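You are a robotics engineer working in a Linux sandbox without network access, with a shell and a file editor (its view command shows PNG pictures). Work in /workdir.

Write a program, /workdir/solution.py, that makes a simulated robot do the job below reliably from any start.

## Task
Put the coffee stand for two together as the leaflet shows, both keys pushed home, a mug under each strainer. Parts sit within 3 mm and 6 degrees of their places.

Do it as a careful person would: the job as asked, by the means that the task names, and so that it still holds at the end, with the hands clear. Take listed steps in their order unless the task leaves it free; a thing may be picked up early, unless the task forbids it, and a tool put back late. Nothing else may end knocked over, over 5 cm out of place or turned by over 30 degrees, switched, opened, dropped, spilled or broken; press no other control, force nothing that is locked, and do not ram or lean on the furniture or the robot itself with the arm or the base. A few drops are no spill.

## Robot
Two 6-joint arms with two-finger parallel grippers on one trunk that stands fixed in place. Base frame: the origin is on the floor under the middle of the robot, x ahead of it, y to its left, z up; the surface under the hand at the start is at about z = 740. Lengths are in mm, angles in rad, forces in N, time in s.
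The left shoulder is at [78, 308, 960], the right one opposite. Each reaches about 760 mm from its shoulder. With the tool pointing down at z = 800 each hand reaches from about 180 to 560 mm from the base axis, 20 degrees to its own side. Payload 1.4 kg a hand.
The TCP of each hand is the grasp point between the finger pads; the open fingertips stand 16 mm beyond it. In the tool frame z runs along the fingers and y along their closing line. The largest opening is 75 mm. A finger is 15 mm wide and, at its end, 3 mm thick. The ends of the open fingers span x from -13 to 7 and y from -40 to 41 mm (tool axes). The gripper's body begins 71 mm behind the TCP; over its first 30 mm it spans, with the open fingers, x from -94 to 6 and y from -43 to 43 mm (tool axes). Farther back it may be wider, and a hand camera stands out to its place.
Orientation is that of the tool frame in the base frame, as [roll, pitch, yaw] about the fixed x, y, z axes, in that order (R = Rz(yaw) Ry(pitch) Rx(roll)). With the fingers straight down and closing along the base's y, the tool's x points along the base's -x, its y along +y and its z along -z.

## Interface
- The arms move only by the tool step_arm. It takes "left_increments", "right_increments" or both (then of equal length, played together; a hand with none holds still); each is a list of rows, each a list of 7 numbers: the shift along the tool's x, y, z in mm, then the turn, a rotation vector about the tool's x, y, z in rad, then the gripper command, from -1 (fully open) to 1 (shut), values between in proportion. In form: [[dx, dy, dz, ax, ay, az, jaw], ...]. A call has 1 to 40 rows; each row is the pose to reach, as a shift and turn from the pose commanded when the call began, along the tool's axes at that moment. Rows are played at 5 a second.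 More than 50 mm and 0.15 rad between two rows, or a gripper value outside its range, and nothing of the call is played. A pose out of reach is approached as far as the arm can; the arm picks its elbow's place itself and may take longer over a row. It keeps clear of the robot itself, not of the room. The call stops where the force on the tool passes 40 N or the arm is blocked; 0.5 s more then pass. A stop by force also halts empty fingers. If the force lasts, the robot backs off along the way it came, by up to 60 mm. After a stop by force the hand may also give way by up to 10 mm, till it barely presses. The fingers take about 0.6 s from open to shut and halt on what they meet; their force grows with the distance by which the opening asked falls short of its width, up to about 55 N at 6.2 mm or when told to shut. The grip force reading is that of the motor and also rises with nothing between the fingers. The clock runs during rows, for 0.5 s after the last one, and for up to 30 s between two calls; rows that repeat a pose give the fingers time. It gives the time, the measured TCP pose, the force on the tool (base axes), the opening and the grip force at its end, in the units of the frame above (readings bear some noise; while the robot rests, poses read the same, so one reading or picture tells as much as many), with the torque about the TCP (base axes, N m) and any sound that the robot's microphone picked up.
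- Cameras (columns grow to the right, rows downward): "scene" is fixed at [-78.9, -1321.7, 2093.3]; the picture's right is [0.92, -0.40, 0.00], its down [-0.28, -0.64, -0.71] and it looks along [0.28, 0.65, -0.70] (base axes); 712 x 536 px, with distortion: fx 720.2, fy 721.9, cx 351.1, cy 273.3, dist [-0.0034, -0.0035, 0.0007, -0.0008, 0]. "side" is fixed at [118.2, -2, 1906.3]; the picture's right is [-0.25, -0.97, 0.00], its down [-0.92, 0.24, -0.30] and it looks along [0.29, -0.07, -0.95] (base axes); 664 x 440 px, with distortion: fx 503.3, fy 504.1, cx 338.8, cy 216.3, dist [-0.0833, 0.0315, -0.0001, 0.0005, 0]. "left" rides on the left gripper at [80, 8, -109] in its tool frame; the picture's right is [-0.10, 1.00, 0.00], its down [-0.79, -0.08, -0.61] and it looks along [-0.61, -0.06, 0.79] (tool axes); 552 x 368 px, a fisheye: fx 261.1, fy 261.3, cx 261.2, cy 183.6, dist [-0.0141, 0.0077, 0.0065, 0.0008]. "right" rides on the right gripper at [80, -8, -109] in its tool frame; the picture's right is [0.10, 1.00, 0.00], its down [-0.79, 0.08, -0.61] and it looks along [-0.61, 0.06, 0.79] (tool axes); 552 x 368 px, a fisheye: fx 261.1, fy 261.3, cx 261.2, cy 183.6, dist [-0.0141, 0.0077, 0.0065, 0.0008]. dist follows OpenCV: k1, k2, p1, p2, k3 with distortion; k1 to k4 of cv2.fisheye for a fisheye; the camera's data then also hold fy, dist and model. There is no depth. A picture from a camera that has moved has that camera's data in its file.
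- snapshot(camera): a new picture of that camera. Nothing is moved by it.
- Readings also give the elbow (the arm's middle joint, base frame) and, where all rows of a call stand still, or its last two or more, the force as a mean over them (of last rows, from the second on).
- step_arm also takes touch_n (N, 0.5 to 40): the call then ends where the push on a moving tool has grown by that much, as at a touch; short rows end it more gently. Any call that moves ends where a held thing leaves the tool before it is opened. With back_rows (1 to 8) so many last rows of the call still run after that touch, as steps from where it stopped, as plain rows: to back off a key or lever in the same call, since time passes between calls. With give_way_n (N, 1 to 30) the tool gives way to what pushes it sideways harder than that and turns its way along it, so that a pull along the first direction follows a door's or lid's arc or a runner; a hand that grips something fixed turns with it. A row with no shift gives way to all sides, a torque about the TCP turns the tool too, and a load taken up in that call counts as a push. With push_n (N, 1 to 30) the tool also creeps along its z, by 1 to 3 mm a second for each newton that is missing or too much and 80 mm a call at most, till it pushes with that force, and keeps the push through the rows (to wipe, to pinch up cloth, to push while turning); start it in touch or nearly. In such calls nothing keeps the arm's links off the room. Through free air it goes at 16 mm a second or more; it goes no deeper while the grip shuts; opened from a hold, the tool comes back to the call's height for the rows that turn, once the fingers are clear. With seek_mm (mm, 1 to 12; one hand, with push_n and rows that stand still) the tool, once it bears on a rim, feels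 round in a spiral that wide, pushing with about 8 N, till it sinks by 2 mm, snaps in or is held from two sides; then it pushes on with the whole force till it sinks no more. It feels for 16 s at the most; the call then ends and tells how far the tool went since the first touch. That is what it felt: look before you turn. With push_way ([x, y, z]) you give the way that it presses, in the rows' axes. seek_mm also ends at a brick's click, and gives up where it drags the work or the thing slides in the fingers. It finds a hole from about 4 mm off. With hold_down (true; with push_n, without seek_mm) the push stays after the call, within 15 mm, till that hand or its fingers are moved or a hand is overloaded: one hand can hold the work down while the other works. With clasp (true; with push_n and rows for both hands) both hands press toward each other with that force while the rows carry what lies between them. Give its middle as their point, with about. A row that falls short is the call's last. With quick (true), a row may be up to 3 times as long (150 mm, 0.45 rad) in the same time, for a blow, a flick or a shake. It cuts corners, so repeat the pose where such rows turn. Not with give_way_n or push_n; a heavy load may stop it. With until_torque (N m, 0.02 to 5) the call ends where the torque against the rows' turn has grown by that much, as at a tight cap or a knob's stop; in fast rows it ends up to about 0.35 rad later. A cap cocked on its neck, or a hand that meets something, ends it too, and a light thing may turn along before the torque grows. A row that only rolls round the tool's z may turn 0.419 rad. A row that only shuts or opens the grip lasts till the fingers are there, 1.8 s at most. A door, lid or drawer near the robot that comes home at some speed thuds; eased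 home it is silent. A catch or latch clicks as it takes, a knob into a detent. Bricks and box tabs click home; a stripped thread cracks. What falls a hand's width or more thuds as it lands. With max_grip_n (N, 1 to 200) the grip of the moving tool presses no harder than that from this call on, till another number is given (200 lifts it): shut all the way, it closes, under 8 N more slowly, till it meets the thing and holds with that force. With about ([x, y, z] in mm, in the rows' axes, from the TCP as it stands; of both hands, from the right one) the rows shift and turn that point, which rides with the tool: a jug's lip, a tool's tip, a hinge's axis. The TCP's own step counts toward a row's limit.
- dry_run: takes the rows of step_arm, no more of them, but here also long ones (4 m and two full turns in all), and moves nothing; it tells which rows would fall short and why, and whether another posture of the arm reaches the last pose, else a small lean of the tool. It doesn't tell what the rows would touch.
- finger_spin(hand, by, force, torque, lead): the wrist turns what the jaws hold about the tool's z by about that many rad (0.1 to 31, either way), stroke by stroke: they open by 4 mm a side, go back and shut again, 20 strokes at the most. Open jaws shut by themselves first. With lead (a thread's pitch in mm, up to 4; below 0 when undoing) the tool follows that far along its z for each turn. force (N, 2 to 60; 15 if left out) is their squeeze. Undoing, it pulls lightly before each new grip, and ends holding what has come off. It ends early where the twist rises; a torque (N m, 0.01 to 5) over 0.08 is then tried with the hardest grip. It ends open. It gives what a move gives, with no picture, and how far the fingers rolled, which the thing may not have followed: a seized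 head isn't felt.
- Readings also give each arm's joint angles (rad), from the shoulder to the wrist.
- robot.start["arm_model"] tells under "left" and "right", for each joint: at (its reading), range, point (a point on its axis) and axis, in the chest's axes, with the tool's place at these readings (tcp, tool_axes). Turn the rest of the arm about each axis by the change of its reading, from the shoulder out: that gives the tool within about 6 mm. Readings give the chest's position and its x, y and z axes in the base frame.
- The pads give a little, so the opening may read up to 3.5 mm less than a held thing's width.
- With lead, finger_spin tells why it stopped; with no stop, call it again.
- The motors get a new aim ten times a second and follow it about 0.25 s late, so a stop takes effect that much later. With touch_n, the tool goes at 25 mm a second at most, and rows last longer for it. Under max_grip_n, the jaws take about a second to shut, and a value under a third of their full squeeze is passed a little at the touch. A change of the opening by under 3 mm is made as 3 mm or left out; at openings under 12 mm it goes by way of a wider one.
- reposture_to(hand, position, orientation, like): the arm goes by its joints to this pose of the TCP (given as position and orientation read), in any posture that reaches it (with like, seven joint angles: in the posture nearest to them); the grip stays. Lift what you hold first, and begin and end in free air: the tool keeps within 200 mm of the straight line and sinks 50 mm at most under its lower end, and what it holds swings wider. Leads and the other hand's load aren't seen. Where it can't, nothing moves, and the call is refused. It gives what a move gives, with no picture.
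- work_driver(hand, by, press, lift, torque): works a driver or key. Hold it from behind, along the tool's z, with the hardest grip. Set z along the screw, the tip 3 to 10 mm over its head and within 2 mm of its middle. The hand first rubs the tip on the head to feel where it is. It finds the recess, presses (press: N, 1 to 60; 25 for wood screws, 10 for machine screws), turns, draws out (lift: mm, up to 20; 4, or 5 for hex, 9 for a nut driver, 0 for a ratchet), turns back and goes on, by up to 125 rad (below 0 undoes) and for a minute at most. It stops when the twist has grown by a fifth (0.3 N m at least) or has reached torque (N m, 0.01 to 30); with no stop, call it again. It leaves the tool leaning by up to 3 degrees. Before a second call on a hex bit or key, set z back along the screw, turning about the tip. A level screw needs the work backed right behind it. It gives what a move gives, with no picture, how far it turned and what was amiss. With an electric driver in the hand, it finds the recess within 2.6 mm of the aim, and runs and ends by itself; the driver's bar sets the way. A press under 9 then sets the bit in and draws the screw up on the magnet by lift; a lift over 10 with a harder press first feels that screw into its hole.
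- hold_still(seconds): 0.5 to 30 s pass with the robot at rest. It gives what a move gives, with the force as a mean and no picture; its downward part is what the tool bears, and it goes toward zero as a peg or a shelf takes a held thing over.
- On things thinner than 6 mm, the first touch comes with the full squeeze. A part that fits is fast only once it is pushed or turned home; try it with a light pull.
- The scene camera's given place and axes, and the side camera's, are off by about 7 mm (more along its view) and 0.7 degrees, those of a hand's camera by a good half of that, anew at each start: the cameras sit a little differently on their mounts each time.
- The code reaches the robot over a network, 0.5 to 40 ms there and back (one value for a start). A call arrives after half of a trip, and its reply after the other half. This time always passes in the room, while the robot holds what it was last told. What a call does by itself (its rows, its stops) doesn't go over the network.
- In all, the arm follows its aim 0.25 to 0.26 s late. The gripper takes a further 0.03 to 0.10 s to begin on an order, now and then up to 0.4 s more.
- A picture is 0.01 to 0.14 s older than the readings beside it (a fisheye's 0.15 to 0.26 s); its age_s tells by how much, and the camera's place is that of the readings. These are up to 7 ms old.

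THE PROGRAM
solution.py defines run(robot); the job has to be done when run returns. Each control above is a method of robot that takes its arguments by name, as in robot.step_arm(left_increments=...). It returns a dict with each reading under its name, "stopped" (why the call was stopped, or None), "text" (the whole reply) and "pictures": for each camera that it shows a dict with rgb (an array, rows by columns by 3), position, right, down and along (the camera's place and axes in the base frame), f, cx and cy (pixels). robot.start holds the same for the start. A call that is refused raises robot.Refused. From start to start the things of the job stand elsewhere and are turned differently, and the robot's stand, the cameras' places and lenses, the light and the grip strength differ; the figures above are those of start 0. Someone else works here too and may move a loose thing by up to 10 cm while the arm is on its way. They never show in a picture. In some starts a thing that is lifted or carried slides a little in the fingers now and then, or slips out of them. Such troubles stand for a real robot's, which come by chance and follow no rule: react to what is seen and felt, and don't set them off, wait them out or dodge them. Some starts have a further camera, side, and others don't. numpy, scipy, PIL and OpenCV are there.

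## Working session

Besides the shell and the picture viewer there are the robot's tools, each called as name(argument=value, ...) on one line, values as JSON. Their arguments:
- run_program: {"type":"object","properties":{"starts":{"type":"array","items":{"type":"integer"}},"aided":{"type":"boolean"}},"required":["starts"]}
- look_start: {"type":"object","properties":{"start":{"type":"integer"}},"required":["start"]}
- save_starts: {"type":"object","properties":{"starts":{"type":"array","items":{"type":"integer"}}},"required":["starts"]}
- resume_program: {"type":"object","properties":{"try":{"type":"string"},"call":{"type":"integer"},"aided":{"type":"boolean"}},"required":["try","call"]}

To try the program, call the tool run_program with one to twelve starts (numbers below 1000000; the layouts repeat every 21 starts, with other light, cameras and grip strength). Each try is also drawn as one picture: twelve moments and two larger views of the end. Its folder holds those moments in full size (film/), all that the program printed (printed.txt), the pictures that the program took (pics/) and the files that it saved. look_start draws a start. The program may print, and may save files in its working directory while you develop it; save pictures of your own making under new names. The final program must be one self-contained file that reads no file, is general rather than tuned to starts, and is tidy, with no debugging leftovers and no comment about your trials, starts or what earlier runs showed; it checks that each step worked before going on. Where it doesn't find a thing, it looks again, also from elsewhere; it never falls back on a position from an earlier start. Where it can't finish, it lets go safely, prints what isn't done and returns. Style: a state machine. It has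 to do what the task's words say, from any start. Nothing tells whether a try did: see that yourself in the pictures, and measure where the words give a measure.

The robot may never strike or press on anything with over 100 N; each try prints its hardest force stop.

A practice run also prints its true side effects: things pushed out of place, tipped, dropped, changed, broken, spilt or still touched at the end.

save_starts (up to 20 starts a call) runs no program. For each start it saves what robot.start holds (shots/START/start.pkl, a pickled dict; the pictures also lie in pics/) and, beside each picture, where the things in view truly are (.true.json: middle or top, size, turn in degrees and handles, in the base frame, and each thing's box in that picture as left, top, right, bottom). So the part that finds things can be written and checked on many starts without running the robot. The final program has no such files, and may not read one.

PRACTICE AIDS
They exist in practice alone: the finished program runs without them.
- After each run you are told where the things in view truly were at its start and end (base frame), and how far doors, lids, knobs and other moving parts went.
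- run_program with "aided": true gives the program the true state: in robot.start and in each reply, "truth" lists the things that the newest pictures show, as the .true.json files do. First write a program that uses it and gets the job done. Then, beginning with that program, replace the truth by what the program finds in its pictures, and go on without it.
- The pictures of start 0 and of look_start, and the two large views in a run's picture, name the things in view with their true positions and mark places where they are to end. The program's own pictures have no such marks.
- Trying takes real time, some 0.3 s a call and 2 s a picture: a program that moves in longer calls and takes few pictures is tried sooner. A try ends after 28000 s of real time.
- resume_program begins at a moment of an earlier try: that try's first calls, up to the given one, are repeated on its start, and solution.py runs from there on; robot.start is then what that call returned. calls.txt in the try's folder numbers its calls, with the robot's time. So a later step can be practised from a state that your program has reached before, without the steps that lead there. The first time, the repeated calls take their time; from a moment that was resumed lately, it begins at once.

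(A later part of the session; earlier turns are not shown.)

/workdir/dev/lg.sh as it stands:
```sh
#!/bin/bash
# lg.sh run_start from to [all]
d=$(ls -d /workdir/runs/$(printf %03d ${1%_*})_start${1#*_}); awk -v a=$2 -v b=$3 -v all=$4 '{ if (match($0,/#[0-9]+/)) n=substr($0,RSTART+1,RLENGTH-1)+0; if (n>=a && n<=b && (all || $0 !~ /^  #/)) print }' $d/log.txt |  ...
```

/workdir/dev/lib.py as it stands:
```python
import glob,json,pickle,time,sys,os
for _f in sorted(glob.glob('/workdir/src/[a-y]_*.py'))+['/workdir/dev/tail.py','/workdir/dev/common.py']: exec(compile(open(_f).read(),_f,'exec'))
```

View /workdir/tmp/a.png

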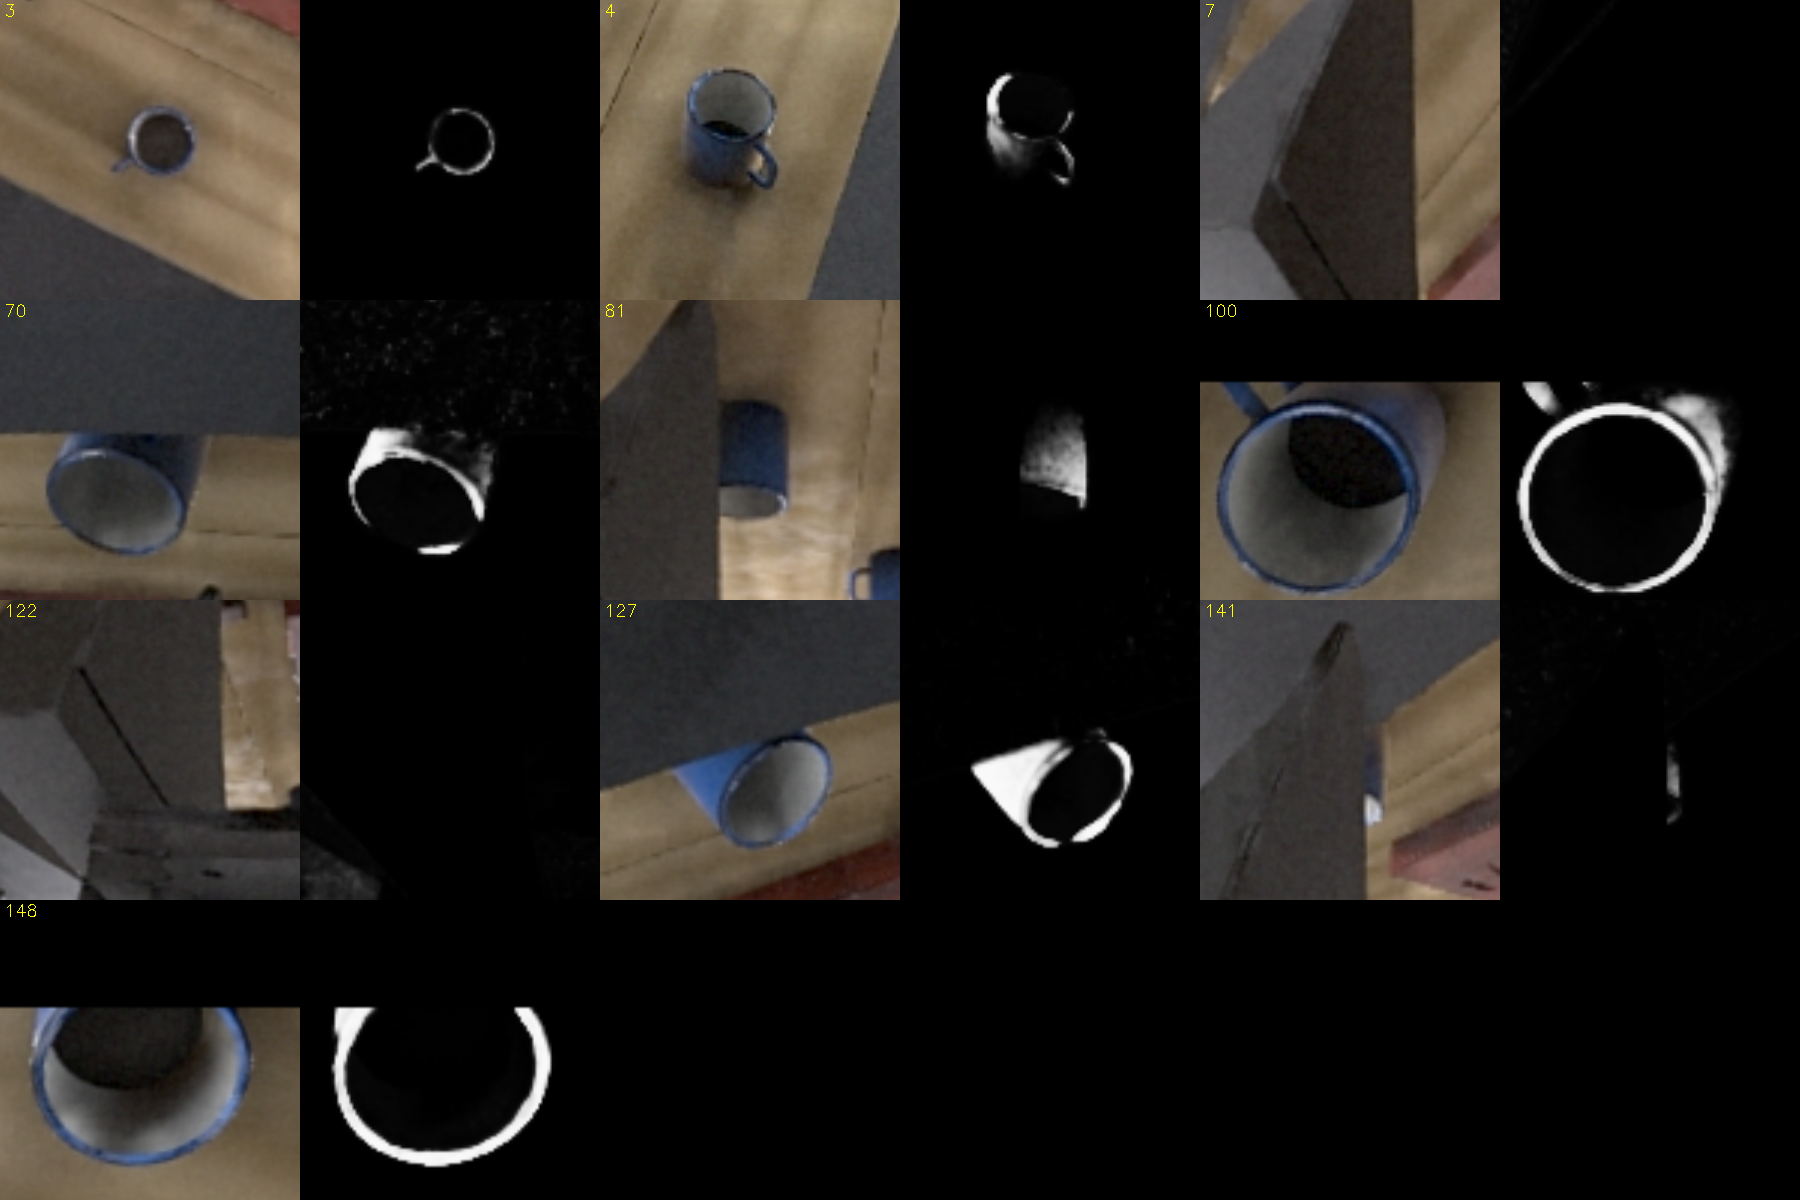

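```bash
cd /workdir && cat src/b_shapes.py
```

```text
# --------------------------------------------------------------------------------------------------- shapes

def oblong(half_x, half_y, z, x=0, y=0):
    return np.array([[x + a * half_x, y + b * half_y, z] for a, b in ((-1, -1), (1, -1), (1, 1), (-1, 1))], float)


def circle(radius, z, x=0, y=0, corners=40):
    angles = np.arange(corners) * 2 * np.pi / corners
    return np.c_[x + radius * np.cos(angles), y + radius * np.sin(angles), np.full(corners, z)]


def box(x, y, z):
    return np.array(list(itertools.product(x, y, z)), float)


def loft(*sections):
    return np.vstack(sections)


def rod(start, end, radius, corners=12):
    axis = unit(np.subtract(end, start).astype(float))
    across = unit(np.cross(axis, [0.6, 0.64, 0.48]))
    ring = circle(radius, 0, corners=corners)[:, :2] @ np.array([across, np.cross(axis, across)])
    return loft(ring + start, ring + end)


def ball(centre, radius):
    return loft(*[circle(radius * np.cos(angle), radius * np.sin(angle), corners=12)
                  for angle in np.radians(np.arange(-75, 76, 30))])[:, [X, Z, Y]] + centre


def faces(corners):
    return np.unique(ConvexHull(corners).equations.round(5), axis=0)


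class Bore:
    """A hole that is cut from a rim into a shape, along a vector; it is blind or goes through."""

    def __init__(self, rim, way, through=True):
        way = np.array(way, float)
        beyond = unit(way) * 200
        self.faces = faces(loft(rim - beyond, rim + way + beyond * through))
        self.rims = [(rim, -unit(way)), (rim + way, unit(way))][:1 + through]


class Shape:
    """Convex solids less some bores. Vague solids are in the way like the others, but show no clear edges."""

    def __init__(self, colour, solids, bores=(), vague=()):
        self.colour, self.solids, self.clear = colour, [*solids, *vague], len(solids)
        self.faces = [faces(corners) for corners in self.solids]
        self.bores = bores
        self.corners = np.vstack(self.solids)
        self.low, self.high = self.corners.min(0), self.corners.max(0)
        self.middle, self.radius = (self.low + self.high) / 2, length(self.high - self.low) / 2

    def creases(self):
        """Every edge: its ends, the normals of its two faces and the solid that it belongs to."""
        for index, corners in enumerate(self.solids):
            hull = ConvexHull(corners)
            for face, neighbours in enumerate(hull.neighbors):
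                for corner, other in enumerate(neighbours):
                    normals = hull.equations[[face, other], :3]
                    if other > face and normals[0] @ normals[1] < 0.99999:
                        yield *corners[np.delete(hull.simplices[face], corner)], *normals, index
        for bore in self.bores:
            for rim, normal in bore.rims:
                for start, end in zip(rim, np.roll(rim, 1, 0)):
                    yield start, end, normal, unit(np.cross(normal, start - end)) * np.sign(
                        np.cross(normal, start - end) @ (rim.mean(0) - start)), 0

    @cached_property
    def frame_work(self):
        """Points about 1.5 mm apart along all edges, each with its step, its two normals and its solid."""
        rows = []
        for start, end, first, second, solid in self.creases():
            count = max(1, round(length(end - start) / 1.5))
            step = (end - start) / count
            rows += [np.r_[start + (k + 0.5) * step, step, first, second, solid] for k in range(count)]
        rows = np.array(rows)
        for a, b in ((0.3, -0.15), (-0.15, 0.3)):
            rows = rows[self.distance(rows[:, :3] + a * rows[:, 6:9] + b * rows[:, 9:12]) > 0.05]
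        return rows

    @cached_property
    def edges(self):
        return Edges(*np.hsplit(self.frame_work[self.frame_work[:, 12] < self.clear, :12], 4))

    @cached_property
    def skin(self):
        """Balls of no size, about 12 mm apart, that stand for the shape in tests for collisions."""
        lattice = np.stack(grid(*[np.linspace(a, b, int((b - a) / 14) + 2) for a, b in zip(self.low, self.high)]), 1)
        points = loft(self.corners, self.frame_work[:, :3], lattice[self.distance(lattice) < 0.1])
        points = points[np.unique(np.round(points / 12), axis=0, return_index=True)[1]]
        return np.c_[points, np.zeros(len(points))]

    @cached_property
    def body(self):
        """Some points inside the first solid, whose colour the shape goes by."""
        points = RANDOM.uniform(self.solids[0].min(0), self.solids[0].max(0), (2000, 3))
        return points[self.distance(points) < -0.5][:40]

    def distance(self, points):
        """The signed distance of points from the shape; it errs on the short side."""
        def beyond(planes):
            return (points @ planes[:, :3].T + planes[:, 3]).max(-1)

        result = np.min([beyond(planes) for planes in self.faces], 0)
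        for bore in self.bores:
            result = np.maximum(result, -beyond(bore.faces))
        return result

    def hides(self, eye, points, swell):
        """Which points the shape, grown by swell, hides from the eye."""
        def passage(planes, growth):
            speed = (points - eye) @ planes[:, :3].T
            share = (growth - planes[:, :3] @ eye - planes[:, 3]) / np.where(speed == 0, 1e-12, speed)
            return np.where(speed < 0, share, 0).max(1), np.where(speed >= 0, share, 1).min(1)

        hidden = np.zeros(len(points), bool)
        gaps = [passage(bore.faces, -swell) for bore in self.bores]
        for planes in self.faces:
            enters, leaves = passage(planes, swell)
            blocked = enters < leaves
            for opens, closes in gaps:
                blocked &= (opens > enters) | (closes < leaves)
            hidden |= blocked
        return hidden


@dataclass
class Edges:
    points: np.ndarray
    steps: np.ndarray
    first: np.ndarray
    second: np.ndarray

    def __getitem__(self, chosen):
        return Edges(*(values[chosen] for values in vars(self).values()))

    def __len__(self):
        return len(self.points)

    def moved(self, by):
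        axes = by[:3, :3].T
        return Edges(carry(by, self.points), self.steps @ axes, self.first @ axes, self.second @ axes)

    @staticmethod
    def joined(parts):
        return Edges(*map(np.concatenate, zip(*[vars(part).values() for part in parts])))


# Colours against the table's, in logarithms (brightness, red to green, green to blue): in glare, in shade, scatter.
COLOURS = {
    "table": ((0.5, -0.05, -0.08), (-0.9, 0.09, 0.13), 0.03),
    "teak": ((-0.1, 0.14, -0.1), (-1.0, 0.34, 0.25), 0.045),
    "rosewood": ((-0.3, 0.1, -0.29), (-1.0, 0.55, -0.16), 0.05),
    "ebony": ((-0.7, 0.02, -0.26), (-1.6, 0.15, -0.08), 0.06),
    "clay": ((-0.1, 0.2, -0.15), (-1.1, 0.68, 0.4), 0.1),
    "red": ((-0.2, 0.65, -0.1), (-0.6, 1.15, 0.65), 0.16),
    "blue": ((-0.3, -0.2, -0.58), (-0.7, -0.7, -1.0), 0.1),
    "white": ((0.8, -0.17, -0.32), (-0.1, -0.12, -0.24), 0.04),
    "grey": ((-0.6, -0.18, -0.34), (-1.8, -0.17, -0.33), 0.04),
}

SIDES = (-1, 1)
CUP_X, POST_X, CREST_Y = 56.0, 125.0, 42.5
BASE = Shape(
    "rosewood", [box((-155, 155), (-70, 70), (0, 33))],
    [Bore(circle(36.5, 33, side * CUP_X), (0, 0, -5), through=False) for side in SIDES]
    + [Bore(oblong(6.3, 15.4, 33, side * POST_X), (0, 0, -21), through=False) for side in SIDES])
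BOARD = Shape(
    "teak", [box((-105, 105), (-55, 55), (0, 14)), box((-158, 158), (-26, 26), (0, 14))],
    [Bore(circle(37, 14, side * CUP_X), (0, 0, -14)) for side in SIDES]
    + [Bore(oblong(6.5, 15.5, 14, side * POST_X), (0, 0, -14)) for side in SIDES]
    + [Bore(oblong(10.5, 4.3, 14, 0, CREST_Y), (0, 0, -14))])
POST = Shape(
    "teak", [box((-9, 9), (-25, 25), (20, 195)), loft(oblong(5, 14, 0), oblong(6, 15, 1.7), oblong(6, 15, 20)),
             loft(oblong(6, 15, 195), oblong(6, 15, 231), oblong(4.2, 13, 234))],
    [Bore(np.array([[6, -4.3, 209], [6, 4.3, 209], [6, 4.3, 223], [6, -4.3, 223]]), (-12, 0, 0))])
KEY = Shape(
    "ebony", [box((-24, -6), (-9, 9), (0, 20)),
              loft(box((-6, 15.5), (-4, 4), (0, 12)), box([24], (-2.2, 2.2), (0, 7.3)))])
CREST = Shape(
    "red", [loft(*[box((-x, x), (-4, 4), [z]) for x, z in ((40, 12), (40, 37.5), (26, 56.3), (1, 64))]),
            loft(oblong(8.8, 3, 0), oblong(10, 4, 1.5), oblong(10, 4, 12))])
DISH = Shape("clay", [loft(circle(33.6, 0), circle(35, 16))], [Bore(circle(31.5, 16), (0, 0, -12), through=False)])
MUG_HANDLE = [ball((x, 0, z), 2.8) for x, z in ((27, 51), (43.2, 49.5), (47, 42.8), (46, 22.2), (27, 13.8))]
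MUG = Shape(
    "blue", [loft(circle(27.7, 0.5), circle(27.7, 60)), loft(*map(circle, (28.1, 28.4, 28, 27.1), (59.8, 60.6, 61.4, 62))),
             *map(loft, MUG_HANDLE, MUG_HANDLE[1:])],
    [Bore(circle(25, 62), (0, 0, -59), through=False)])
STRAINER = Shape(
    "white", [loft(circle(42, 70), circle(42, 74)), rod((0, -50.5, 83.3), (0, -87, 83.3), 6.9, 16)],
    [Bore(circle(32, 74), (0, 0, -4), through=False)],
    [loft(*[circle(r, z, corners=20) for r, z in ((33, 70), (25.5, 27), (10.5, 0))])])
RACK = Shape(
    "table", [], [Bore(circle(37, 97, side * 47.5), (0, 0, -12)) for side in SIDES],
    [box((-98, 98), (-47, 47), (85, 97)), box((-98, -86), (-47, 47), (0, 85)), box((86, 98), (-47, 47), (0, 85))])
HOLDER = Shape("table", [], [], [box((-45, 45), (5, 15), (0, 20)), box((-45, 45), (-15, -5), (0, 20)),
                                 box((-56, 56), (-15, 15), (0, 3.5))])
BATTENS = Shape("table", [], [], [box(x, (105, 205), (0, 10.5)) for x in ((-105, -95), (-18, 18), (95, 105))])
LEAFLET = Shape("white", [carry(shift(z=4.5) @ turn(X, 59), box((-210, 210), (0, 297), (-2, 0)))])
TRUNK = Shape("grey", [], [], [box((-80, 165), (-425, 425), (790, 875)), rod((-50, 0, 865), (-50, 0, 1900), 45),
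                               *[rod(waist - [0, 0, 95], waist + [0, 0, 30], 55) for waist in WAIST.values()]])

# A finger as cross-sections along the tool's z: z, its span in x, and its span outward from the pad.
FINGER = np.array([[15.9, -5.1, 5.5, 0.5, 3.3], [9, -9.5, 6.3, 0.1, 4.2], [0, -18.8, 5.9, 0.5, 5.7],
                   [-18, -32.8, 7, 1.1, 9.1], [-38, -50.6, 6.9, 2.3, 18], [-50, -70, 7, 3, 22.7],
                   [-62, -90, 7, 2, 24.5]])
FINGERS = [Shape("grey", [loft(*[box(row[1:3], side * row[3:], row[:1]) for row in FINGER[k:k + 2]])
                          for k in range(len(FINGER) - 1)]) for side in SIDES]
PALM = Shape("grey", [box((-94, 8), (-50, 50), (-95, -57))])


def string(start, end, radius, count):
    """Balls (x, y, z, radius) in a row."""
    centres = np.linspace(start, end, count, axis=-2)
    return np.concatenate([centres, np.full(centres.shape[:-1] + (1,), float(radius))], -1)


def finger_balls(side):
    rows = []
    for z, count in ((14.5, 3), (9, 4), (2, 4), (-7, 4), (-18, 4), (-32, 4), (-46, 4), (-62, 4)):
        low, high, thick = (np.interp(-z, -FINGER[:, 0], FINGER[:, k]) for k in (1, 2, 4))
        radius, low, high = thick / 2, min(low, -7), max(high, 7)
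        rows.append(string([low + radius, side * radius, z], [high - radius, side * radius, z], radius, count))
    return loft(*rows)


FINGER_BALLS = loft(*map(finger_balls, SIDES))
HAND_BALLS = loft(
    *[string([x, -28, -86], [x, 28, -86], 17, 4) for x in (-78, -44, -10)],
    string([-44, 0, -112], [-44, 0, -170], 33, 3), string([0, 0, -115], [60, 0, -117], 8, 4))
CAMERA_BALL = {"left": [86, 8, -117, 18], "right": [86, -8, -117, 18]}


def hand_balls(hand, gap):
    """The gripper, for each opening, as balls in the tool's frame; its fingers come first."""
    balls = loft(FINGER_BALLS, HAND_BALLS, CAMERA_BALL[hand])
    outward = np.zeros_like(balls)
    outward[:len(FINGER_BALLS), Y] = np.sign(FINGER_BALLS[:, Y]) / 2
    return balls + np.multiply.outer(gap, outward)


def link_balls(points, directions):
    """The arm from its shoulder to its wrist as balls, given the joints' points and axes."""
    shoulder, elbow, pitch, wrist = np.moveaxis(points[..., 1:5, :], -2, 0)
    across, up = directions[..., 1, :], directions[..., 4, :]
    knuckle = elbow + 0.057 * (pitch - elbow) + 0.231 * np.cross(pitch - elbow, across)
    return np.concatenate([string(0.35 * shoulder + 0.65 * elbow, elbow, 42, 4), string(knuckle, pitch, 37, 7),
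                           string(wrist, wrist + 70 * up, 40, 3)], -2)


def place_balls(poses, balls):
    centres = carry(poses, balls[..., :3])
    return np.concatenate([centres, np.broadcast_to(balls[..., 3:], centres.shape[:-1] + (1,))], -1)


def arm_balls(hand, angles, in_hand):
    """The balls that ride with the tool, then those of the links, at these joint angles."""
    tool, points, directions = forward(hand, angles)
    return np.concatenate([place_balls(tool, in_hand), link_balls(points, directions)], -2)
```

```bash
cd /workdir && W=200 dev/lg.sh 20_27 940 1100 | grep -v "^LOOK\|^     " | head -50; echo; W=200 dev/lg.sh 20_32 280 330 | head -50; cat dev/t_why.py
```

```text
 crest fitted in base [0.5 41.6 209.8 0. 0.6 1.1] sd [1.55 1.18 0.74 1.27 1.21 0.82]
 TRUTH [-0. 42.4 242.] yaw 0.0 tilt 0 est-truth [0.8 -0.9 -0.2] base [385.0, 456.0] -45.0
STATE #941 t=1120 real=1361 choose crest
 crest fitted in base [0. 42.3 210. 0. -0. 0.] sd [0.49 0.46 0.5 0.15 0.15 0.15]
 TRUTH [-0. 42.4 242.] yaw 0.0 tilt 0 est-truth [0. -0.1 -0.] base [385.0, 456.0] -45.0
PLAN strainer 3.7s left w14 tcp[-2.8 -67. 85.6] z[0.59 -0.64 -0.49] > stop [668.3 128.9 767.] cost 8.1
STATE #945 t=1132 real=1373 fetch strainer
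!! None | left joints allow a turn about the tool's z of: [1.047, -2.967]
 strainer loose in base [425.6 -33. 27.3 -0.1 0.1 90.1] sd [1.19 0.47 0.27 0.14 0.21 0.26]
 TRUTH [449.7 -32.5 72.] yaw 90.0 tilt 0 est-truth [-1.6 -0.3 0.4] base [385.0, 456.0] -45.0
!! None | left joints allow a turn about the tool's z of: [1.047, -2.967]
STATE #969 t=1159 real=1397 carry strainer
 strainer held in base [427.9 -37. 109.1 -3.1 1.5 90.4] sd [1.93 1.73 1.69 0.67 0.76 0.58] off grasp [-0.4 0.4 -1.6 -1.3 0.4 2.8]
 TRUTH [448.3 -32.5 156.] yaw 90.0 tilt 1 est-truth [1.3 -2. -1.5] base [385.0, 456.0] -45.0
PLAN strainer 0.4s left w14 tcp[-3.7 -66.3 86.9] z[0.6 -0.64 -0.48] > stop [668.2 128.9 767.] cost 5.7
STATE #971 t=1160 real=1400 set_down strainer
 strainer held in base [424.8 -27.8 122.4 2.1 -1.3 29.9] sd [1.73 2.24 1.86 0.59 0.79 0.57] off grasp [-1.3 -0.3 0.7 -0.3 -0.4 0.]
 TRUTH [437.7 -51.6 166.] yaw 30.0 tilt 2 est-truth [-2.2 2.5 0.7] base [385.0, 456.0] -45.0
!! None | left joints allow a turn about the tool's z of: [0.349, -3.665]
 strainer loose in base [426.2 -30.8 27.2 -0. -0. 30.7] sd [1.33 2.03 0.58 0.38 0.41 0.51]
 TRUTH [439.8 -52.3 72.] yaw 31.0 tilt 0 est-truth [-2.1 2.1 0.3] base [385.0, 456.0] -45.0
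PLAN strainer 0.2s left w14 tcp[-3.4 -76.3 86.2] z[0.66 0.5 -0.56] > seat [350.3 492.3 892.5] cost 2.1
STATE #1000 t=1185 real=1432 fetch strainer
 strainer loose in base [428. -32. 27.1 0. -0.1 30.6] sd [0.98 1.38 0.45 0.29 0.38 0.41]
 TRUTH [439.8 -52.3 72.] yaw 31.0 tilt 0 est-truth [-0.4 1. 0.2] base [385.0, 456.0] -45.0
!! None | left joints allow a turn about the tool's z of: [1.745, -0.175]
STATE #1024 t=1211 real=1456 carry strainer
 strainer held in base [425. -33.3 107.5 0.3 0.2 32.8] sd [3. 2.5 0.9 0.48 1.87 1.12] off grasp [1.3 -0.1 0.2 0.7 2.2 1.1]
 TRUTH [439.1 -51.6 152.] yaw 31.0 tilt 1 est-truth [-1.7 -0.8 0.4] base [385.0, 456.0] -45.0
PLAN strainer 0.0s left w14 tcp[-2.7 -77.3 85.6] z[0.69 0.47 -0.56] > seat [350. 492.6 892.5] cost 0.9
STATE #1026 t=1212 real=1459 bring strainer
 strainer held in base [-54.8 -4.8 233.1 -0.2 -0.1 0.2] sd [3.09 2.63 0.9 0.5 2. 0.99] off grasp [2.3 0.1 -1.6 0.8 2.4 1.2]
 TRUTH [-52.3 -28.3 278.] yaw -2.0 tilt 0 est-truth [-2.5 1.2 0.3] base [385.0, 456.0] -45.0
 strainer held in base [-55.2 -5.4 233.2 -0.2 -0.2 0.4] sd [1.51 0.76 0.39 0.33 0.66 0.88] off grasp [2. 0.1 -1.1 0.8 2.5 1.3]
 TRUTH [-52.3 -28.3 278.] yaw -2.0 tilt 0 est-truth [-2.9 0.5 0.4] base [385.0, 456.0] -45.0
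STATE #1035 t=1232 real=1489 line_up strainer
 strainer held in base [-56.8 -6. 198.2 -0.1 0.1 0.6] sd [1.85 1.31 0.6 0.41 0.96 0.91] off grasp [2. 0. -1.1 1. 2.8 1.4]
 TRUTH [-53. -29. 243.] yaw -3.0 tilt 0 est-truth [-3.5 0.6 0.3] base [385.0, 456.0] -45.0
 strainer held in base [-55.2 -5.4 198. -0.1 0.2 -0.4] sd [1.13 0.61 0.35 0.3 0.56 0.66] off grasp [2.5 0.2 -1.8 0.8 2. 0.8]
 TRUTH [-53. -29. 243.] yaw -3.0 tilt 0 est-truth [-2.2 1.2 0.1] base [385.0, 456.0] -45.0
STATE #1043 t=1237 real=1502 insert strainer
 strainer held in base [-55.8 -0.8 151.9 -0. 0.1 0.1] sd [1.72 1.28 0.58 0.41 0.92 0.82] off grasp [2.3 0.2 -1.9 0.8 1.7 0.6]
 TRUTH [-54.4 -24.7 197.] yaw -2.0 tilt 0 est-truth [-1.3 1.4 0.] base [385.0, 456.0] -45.0
 strainer held in base [-55.2 -0.9 152.1 0. 0. -0.4] sd [1. 0.54 0.35 0.29 0.57 0.55] off grasp [2.4 0.2 -1.7 0.6 1.3 0.3]
 TRUTH [-54.4 -24.7 197.] yaw -2.0 tilt 0 est-truth [-0.8 1.3 0.2] base [385.0, 456.0] -45.0
STATE #1063 t=1253 real=1525 release strainer
!! None | left joints allow a turn about the tool's z of: [2.269, -2.094]
STATE #1070 t=1261 real=1530 check strainer
 strainer fitted in base [-54. -1.6 152.1 -0. 0.1 -1.4] sd [0.88 1.1 0.4 0.34 0.45 0.64]
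 TRUTH [-54.4 -24.7 197.] yaw -2.0 tilt 0 est-truth [-0. 0.7 0.2] base [385.0, 456.0] -45.0

STATE #281 t=360 real=511 check mug
LOOK #283 right 2.2s boa:0.72/398 mug:0.83/225 pos:0.73/154 bas:0.80/145 pos:0.70/137 mug:0.80/116 lea:0.70/98 dis:0.74/91 cre:0.83/42 key:0.81/39 key:0.79/28 | 
 mug fitted in base [-57.1 1.3 32.5 0. 0.1 -90.9] sd [0.48 0.72 0.45 0.42 0.39 0.76]
 TRUTH [-56.6 -9.9 63.] yaw -89.0 tilt 0 est-truth [-0.6 0.5 0.8] base [421.0, -279.0] -135.0
LOOK #288 right 1.8s boa:0.75/265 bas:0.82/267 mug:0.75/201 mug:0.76/161 lea:0.66/155 pos:0.65/120 pos:0.66/107 dis:0.70/80 dis:0.80/60 str:0.84/41 cre:0.76/29 key:0.75/29 | 
 mug fitted in base [-57. 1. 32.4 -0.2 -0.1 -90.2] sd [0.4 0.43 0.26 0.37 0.34 0.51]
 TRUTH [-56.6 -9.9 63.] yaw -89.0 tilt 0 est-truth [-0.4 0.3 0.7] base [421.0, -279.0] -135.0
STATE #288 t=372 real=522 choose mug
LOOK #290 side 1.3s boa:0.76/192 lea:0.83/161 bas:0.79/100 pos:0.65/71 pos:0.70/52 mug:0.72/41 mug:0.77/39 cre:0.84/16 dis:0.68/15 key:0.86/15 dis:0.64/14 key:0.84/14 | 
 mug fitted in base [-56.9 1. 32.4 -0.1 -0.1 -90.2] sd [0.4 0.42 0.26 0.37 0.34 0.5]
 TRUTH [-56.6 -9.9 63.] yaw -89.0 tilt 0 est-truth [-0.4 0.3 0.7] base [421.0, -279.0] -135.0
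PLAN board 3.9s None
PLAN key 2.5s right w24 tcp[-23.1 -4.7 20.9] z[0.66 0.38 -0.64] > stop [366. -52. 740.] cost 23.0
STATE #290 t=376 real=532 fetch key
!! None | right joints allow a turn about the tool's z of: [2.269, -2.094]
LOOK #294 right 2.3s lea:0.83/174 boa:0.72/173 pos:0.75/77 key:0.59/71 cre:0.94/23 | 
 key loose in base [-202.5 277.7 -0.5 -0. -0.1 85.4] sd [0.57 0.64 0.41 0.2 0.2 0.55]
 TRUTH [-202.2 277.2 10.] yaw 85.0 tilt 0 est-truth [-0.3 0.5 -0.5] base [421.0, -279.0] -135.0
!! None | right joints allow a turn about the tool's z of: [1.745, -2.269]
!! None | right joints allow a turn about the tool's z of: [1.745, -2.269]
TROUBLE the fingers don't hold the key
STATE #310 t=401 real=551 recover key
STATE #310 t=401 real=551 choose key
LOOK #312 side 1.3s boa:0.76/192 lea:0.83/161 bas:0.80/100 pos:0.66/71 pos:0.70/52 mug:0.72/41 mug:0.77/39 cre:0.84/16 dis:0.70/15 key:0.85/15 dis:0.65/14 key:0.64/13 | key~6
 key loose in base [-208.4 278.5 -0.5 -0. -0.1 87.8] sd [2.55 1.91 0.65 1.02 1.02 5.81]
 TRUTH [-217.1 283.5 10.] yaw 116.0 tilt 0 est-truth [8.7 -5. -0.5] base [421.0, -279.0] -135.0
STATE #312 t=405 real=555 locate key
!! None | right joints allow a turn about the tool's z of: [1.047, -3.142]
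LOOK #316 right 2.5s boa:0.74/271 lea:0.86/125 key:0.45/51 | key~11
 key loose in base [-217.4 284.1 -0. 0. -0.1 116.1] sd [1.09 0.92 0.59 0.21 0.21 0.86]
 TRUTH [-217.1 283.5 10.] yaw 116.0 tilt 0 est-truth [-0.3 0.5 -0.] base [421.0, -279.0] -135.0
LOOK #320 right 2.8s boa:0.78/238 bas:0.66/114 key:0.64/83 pos:0.84/49 pos:0.70/16 | 
 key loose in base [-217.9 284.4 -0.1 0.1 -0.2 116.1] sd [0.65 0.74 0.54 0.21 0.21 0.72]
 TRUTH [-217.1 283.5 10.] yaw 116.0 tilt 0 est-truth [-0.8 0.8 -0.1] base [421.0, -279.0] -135.0
STATE #320 t=420 real=569 choose key
LOOK #323 side 1.7s boa:0.77/192 lea:0.83/161 bas:0.81/100 pos:0.67/71 pos:0.71/52 mug:0.70/41 mug:0.77/40 cre:0.84/16 dis:0.69/15 key:0.86/15 dis:0.62/14 key:0.84/13 | 
 key loose in base [-217.8 284.4 -0.1 0.1 -0.2 116.1] sd [0.63 0.72 0.54 0.21 0.21 0.71]
 TRUTH [-217.1 283.5 10.] yaw 116.0 tilt 0 est-truth [-0.7 0.8 -0.1] base [421.0, -279.0] -135.0
PLAN key 0.3s None
PLAN key 8.6s None
PLAN post 8.8s right w50 tcp[12.2 0. 107.2] z[-0.97 0. 0.26] > stop [383.4 -128.8 749.] cost 7.8
STATE #323 t=427 real=594 fetch post
!! None | right joints allow a turn about the tool's z of: [2.269, -2.094]
LOOK #327 right 1.9s bas:0.52/257 pos:0.57/226 pos:0.63/218 mug:0.75/178 boa:0.72/135 lea:0.58/92 dis:0.77/61 cre:0.86/29 dis:0.86/24 | 
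 post loose in base [-212.2 -148.2 8.3 -66.9 -70.6 -66.9] sd [0.3 0.35 0.34 0.12 0.1 0.16]
 TRUTH [-217.8 -31.1 9.] yaw -87.0 tilt 90 est-truth [-0.8 -0.3 -0.5] base [421.0, -279.0] -135.0
exec(open('/workdir/dev/lib.py').read())
np.set_printoptions(precision=2,suppress=True,linewidth=200)
for a in sys.argv[1:]:
    i,name,what=a.split(':');w,B=true_world(int(i));seats=advance(w,B,name);print('==',a,'base',B[:2,3])
    for p,s in zip(w.named(name),seats):
        if what=='take': print(' at',p.pose[:3,3].round(),'yaw',np.degrees(np.arctan2(p.pose[1,0],p.pose[0,0])).round());why(w,p,p.pose,(0,0,w.lift(p)),2)
        else:
            for t in p.kind.twins[:2]: g=s@t@pose(p.kind.short*unit(p.kind.entry));print(' seat',g[:3,3].round());why(w,p,g,g[:3,:3]@p.kind.entry,2)
```

```bash
cd /workdir && export OMP_NUM_THREADS=1 && cat src/a_geometry.py | sed -n 75,170p; cat src/c_belief.py | sed -n 60,135p; ls runs/020_start27/ck | tail -30 | tr '\n' ' '
```

```text
    result[:3, :3] = result[3:, 3:] = axes
    result[:3, 3:] = np.cross(matrix[:3, 3], axes.T).T
    return result


def apart(first, second):
    """The distance and the angle, in degrees, between two poses."""
    step = inverse(first) @ second
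    cosine = (np.trace(step[..., :3, :3], axis1=-2, axis2=-1) - 1) / 2
    return length(step[..., :3, 3]), np.degrees(np.arccos(cosine.clip(-1, 1)))


def length(vectors):
    return np.linalg.norm(vectors, axis=-1)


def unit(vectors):
    return vectors / np.maximum(length(vectors), 1e-9)[..., None]


def spread(millimetres, degrees):
    return np.r_[np.broadcast_to(millimetres, 3), np.radians(np.broadcast_to(degrees, 3))]


def grid(*ranges):
    return [values.ravel() for values in np.meshgrid(*ranges, indexing="ij")]


def flat(poses):
    return poses.reshape(-1, 4, 4)


# ----------------------------------------------------------------------------------------------------- arms

WAIST = {"left": np.array([60.0, 300, 960]), "right": np.array([60.0, -300, 960])}
LOWEST = np.array([-2.5, -1.536, 0.24, -1.536, -1.536, -2.059])
HIGHEST = np.array([2.5, 2.059, 3.054, 1.536, 1.536, 2.059])
SHOULDER, UPPER_ARM, FOREARM, WRIST_LINK = 20.0, 264.0, np.array([245.0, 0, 60]), 74.0
FLANGE = np.array([[0, 0, 1.0], [0, 1, 0], [-1, 0, 0]])
WRIST_TO_TCP = np.array([44, 0, 166.3])


def forward(hand, angles):
    """The tool's pose at these joint angles, and a point on each joint's axis with that axis."""
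    waist, shoulder, elbow, pitch, yaw, roll = np.moveaxis(angles, -1, 0)
    plane = rotation(Z, waist)
    at_shoulder = WAIST[hand] + SHOULDER * plane[..., X]
    at_elbow = at_shoulder + UPPER_ARM * (plane @ rotation(Y, shoulder))[..., Z]
    at_pitch = at_elbow + plane @ rotation(Y, shoulder + elbow - np.pi / 2) @ FOREARM
    link = plane @ rotation(Y, shoulder + elbow + pitch - np.pi / 2)
    at_wrist = at_pitch + WRIST_LINK * link[..., X]
    axes = link @ rotation(Z, yaw) @ rotation(X, roll) @ FLANGE
    points = [np.broadcast_to(WAIST[hand], at_wrist.shape), at_shoulder, at_elbow, at_pitch, at_wrist, at_wrist]
    directions = [plane[..., Z], plane[..., Y], plane[..., Y], plane[..., Y], link[..., Z], axes[..., Z]]
    return pose(at_wrist + axes @ WRIST_TO_TCP, axes), np.stack(points, -2), np.stack(directions, -2)


def backward(hand, tools, offset=0):
    """The joint angles for these tool poses, and the room left to the nearest limit (below 0: out of reach)."""
    wrist = tools[..., :3, 3] - tools[..., :3, :3] @ WRIST_TO_TCP - WAIST[hand]
    waist = np.arctan2(wrist[..., Y], wrist[..., X])
    axes = rotation(Z, -waist) @ tools[..., :3, :3] @ FLANGE.T
    slope = np.arctan2(-axes[..., 2, 0], axes[..., 0, 0])
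    yaw, roll = np.arcsin(axes[..., 1, 0].clip(-1, 1)), np.arctan2(-axes[..., 1, 2], axes[..., 1, 1])
    out = length(wrist[..., :2]) - SHOULDER - WRIST_LINK * np.cos(slope)
    up = wrist[..., Z] + WRIST_LINK * np.sin(slope)
    span, forearm = np.hypot(out, up), length(FOREARM)
    bend = np.arccos(((span ** 2 - UPPER_ARM ** 2 - forearm ** 2) / (2 * UPPER_ARM * forearm)).clip(-1, 1))
    shoulder = np.arctan2(out, up) - np.arctan2(forearm * np.sin(bend), UPPER_ARM + forearm * np.cos(bend))
    elbow = bend + np.arctan2(FOREARM[Z], FOREARM[X])
    angles = np.stack([waist, shoulder, elbow, slope - shoulder - elbow + np.pi / 2, yaw, roll], -1)
    room = np.minimum(angles - offset - LOWEST, HIGHEST - angles + offset)
    room[..., 2] = np.minimum(room[..., 2], (UPPER_ARM + forearm - span) / 60)
    return angles, room.min(-1)


def gravity_torques(points, directions, tool, load):
    """The torque, in N m, that the links and a load (kg, place) put on each joint."""
    masses = [(1.3, (points[1] + points[2]) / 2, 2), (1.0, (points[2] + points[3]) / 2, 3), (0.45, points[3], 3),
              (0.4, points[4], 4), (0.7, carry(tool, [[-40, 0, -110]])[0], 6), (*load, 6)]
    torques = np.zeros(6)
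    for mass, place, joints in masses:
        torques[:joints] += (np.cross(place - points, [0, 0, -9.81e-3 * mass]) * directions).sum(1)[:joints]
    return torques


def pointing(place, yaw=0, pitch=0, roll=0):
    """The tool at a place: fingers down, swung up by pitch toward the direction yaw, and rolled about them."""
    return pose(place) @ turn(Z, yaw) @ turn(Y, 180 - np.asarray(pitch)) @ turn(Z, roll)

        self.anchor, self.belief.mean[self.slots] = self.local @ step, 0
        self.belief.covariance = change @ self.belief.covariance @ change.T

    @property
    def local(self):
        return self.anchor @ from_twist(self.belief.mean[self.slots])

    @property
    def pose(self):
        return self.parent.pose @ self.local if self.parent else self.local

    def jacobian(self):
        rows = self.parent.jacobian() if self.parent else np.zeros((6, len(self.belief.mean)))
        rows[:, self.slots] += adjoint(self.pose)
        return rows


class Linkage:
    """Where a tool truly is, given its readings: the arm's foot and joints are off, sag and have some play."""
    PLAY = np.radians([0.12, 0.12, 0.12, 0.2, 0.25, 0.25])

    def __init__(self, belief, hand, angles):
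        self.belief, self.hand, self.angles = belief, hand, angles
        self.foot = Frame(belief, pose(WAIST[hand]), spread((9, 7, 5), 0.5))
        self.offset = belief.claim(np.radians([0.7, 0.7, 0.7, 2.5, 2.5, 2.5]))
        self.sag = belief.claim(np.radians([0.01, 0.1, 0.15, 0.6, 0.6, 0.6]))
        self.play = belief.claim(self.PLAY)
        belief.mean[self.sag] = np.radians([0, 0.05, 0.05, 0.8, 1.1, 0.5])
        self.load = (0.0, np.zeros(3))

    def moved_to(self, angles):
        travel = np.abs(angles - self.angles)
        self.belief.fade(self.play, np.exp(-(travel + travel.mean()) / 0.5), np.diag(self.PLAY ** 2))
        self.angles = angles

    def torques(self, angles):
        tool, points, directions = forward(self.hand, angles)
        return gravity_torques(points, directions, tool, (self.load[0], carry(tool, [self.load[1]])[0]))

    def slack(self, angles):
        mean = self.belief.mean
        return mean[self.offset] + mean[self.play] + mean[self.sag] * self.torques(angles)

    @property
    def true_angles(self):
        return self.angles + self.slack(self.angles)

    @property
    def stance(self):
        return self.foot.pose @ pose(-WAIST[self.hand])

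    @property
    def pose(self):
        return self.stance @ forward(self.hand, self.true_angles)[0]

    def reach(self, tools):
        """The true joint angles for these poses of the tool, and the room that their readings have to the limits."""
        return backward(self.hand, inverse(self.stance) @ tools, self.belief.mean[self.offset])

    def reading_at(self, angles):
        """The pose that is read, and to be commanded, where the joints truly have these angles."""
        return forward(self.hand, angles - self.slack(angles))[0]

    def jacobian(self):
        _, points, directions = forward(self.hand, self.true_angles)
        screws = adjoint(self.stance) @ np.c_[np.cross(points, directions), directions].T
        rows = self.foot.jacobian()
        rows[:, self.offset] = rows[:, self.play] = screws
        rows[:, self.sag] = screws * self.torques(self.angles)
        return rows

pic0897.pkl pic0901.pkl pic0905.pkl pic0908.pkl pic0909.pkl pic0930.pkl pic0931.pkl pic0941.pkl pic0945.pkl pic0950.pkl pic0971.pkl pic0974.pkl pic1000.pkl pic1004.pkl pic1026.pkl pic1030.pkl pic1035.pkl pic1042.pkl pic1043.pkl pic1062.pkl pic1063.pkl pic1072.pkl pic1078.pkl pic1080.pkl pic1081.pkl pic1085.pkl pic1088.pkl pic1089.pkl pic1092.pkl pic1094.pkl 
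```

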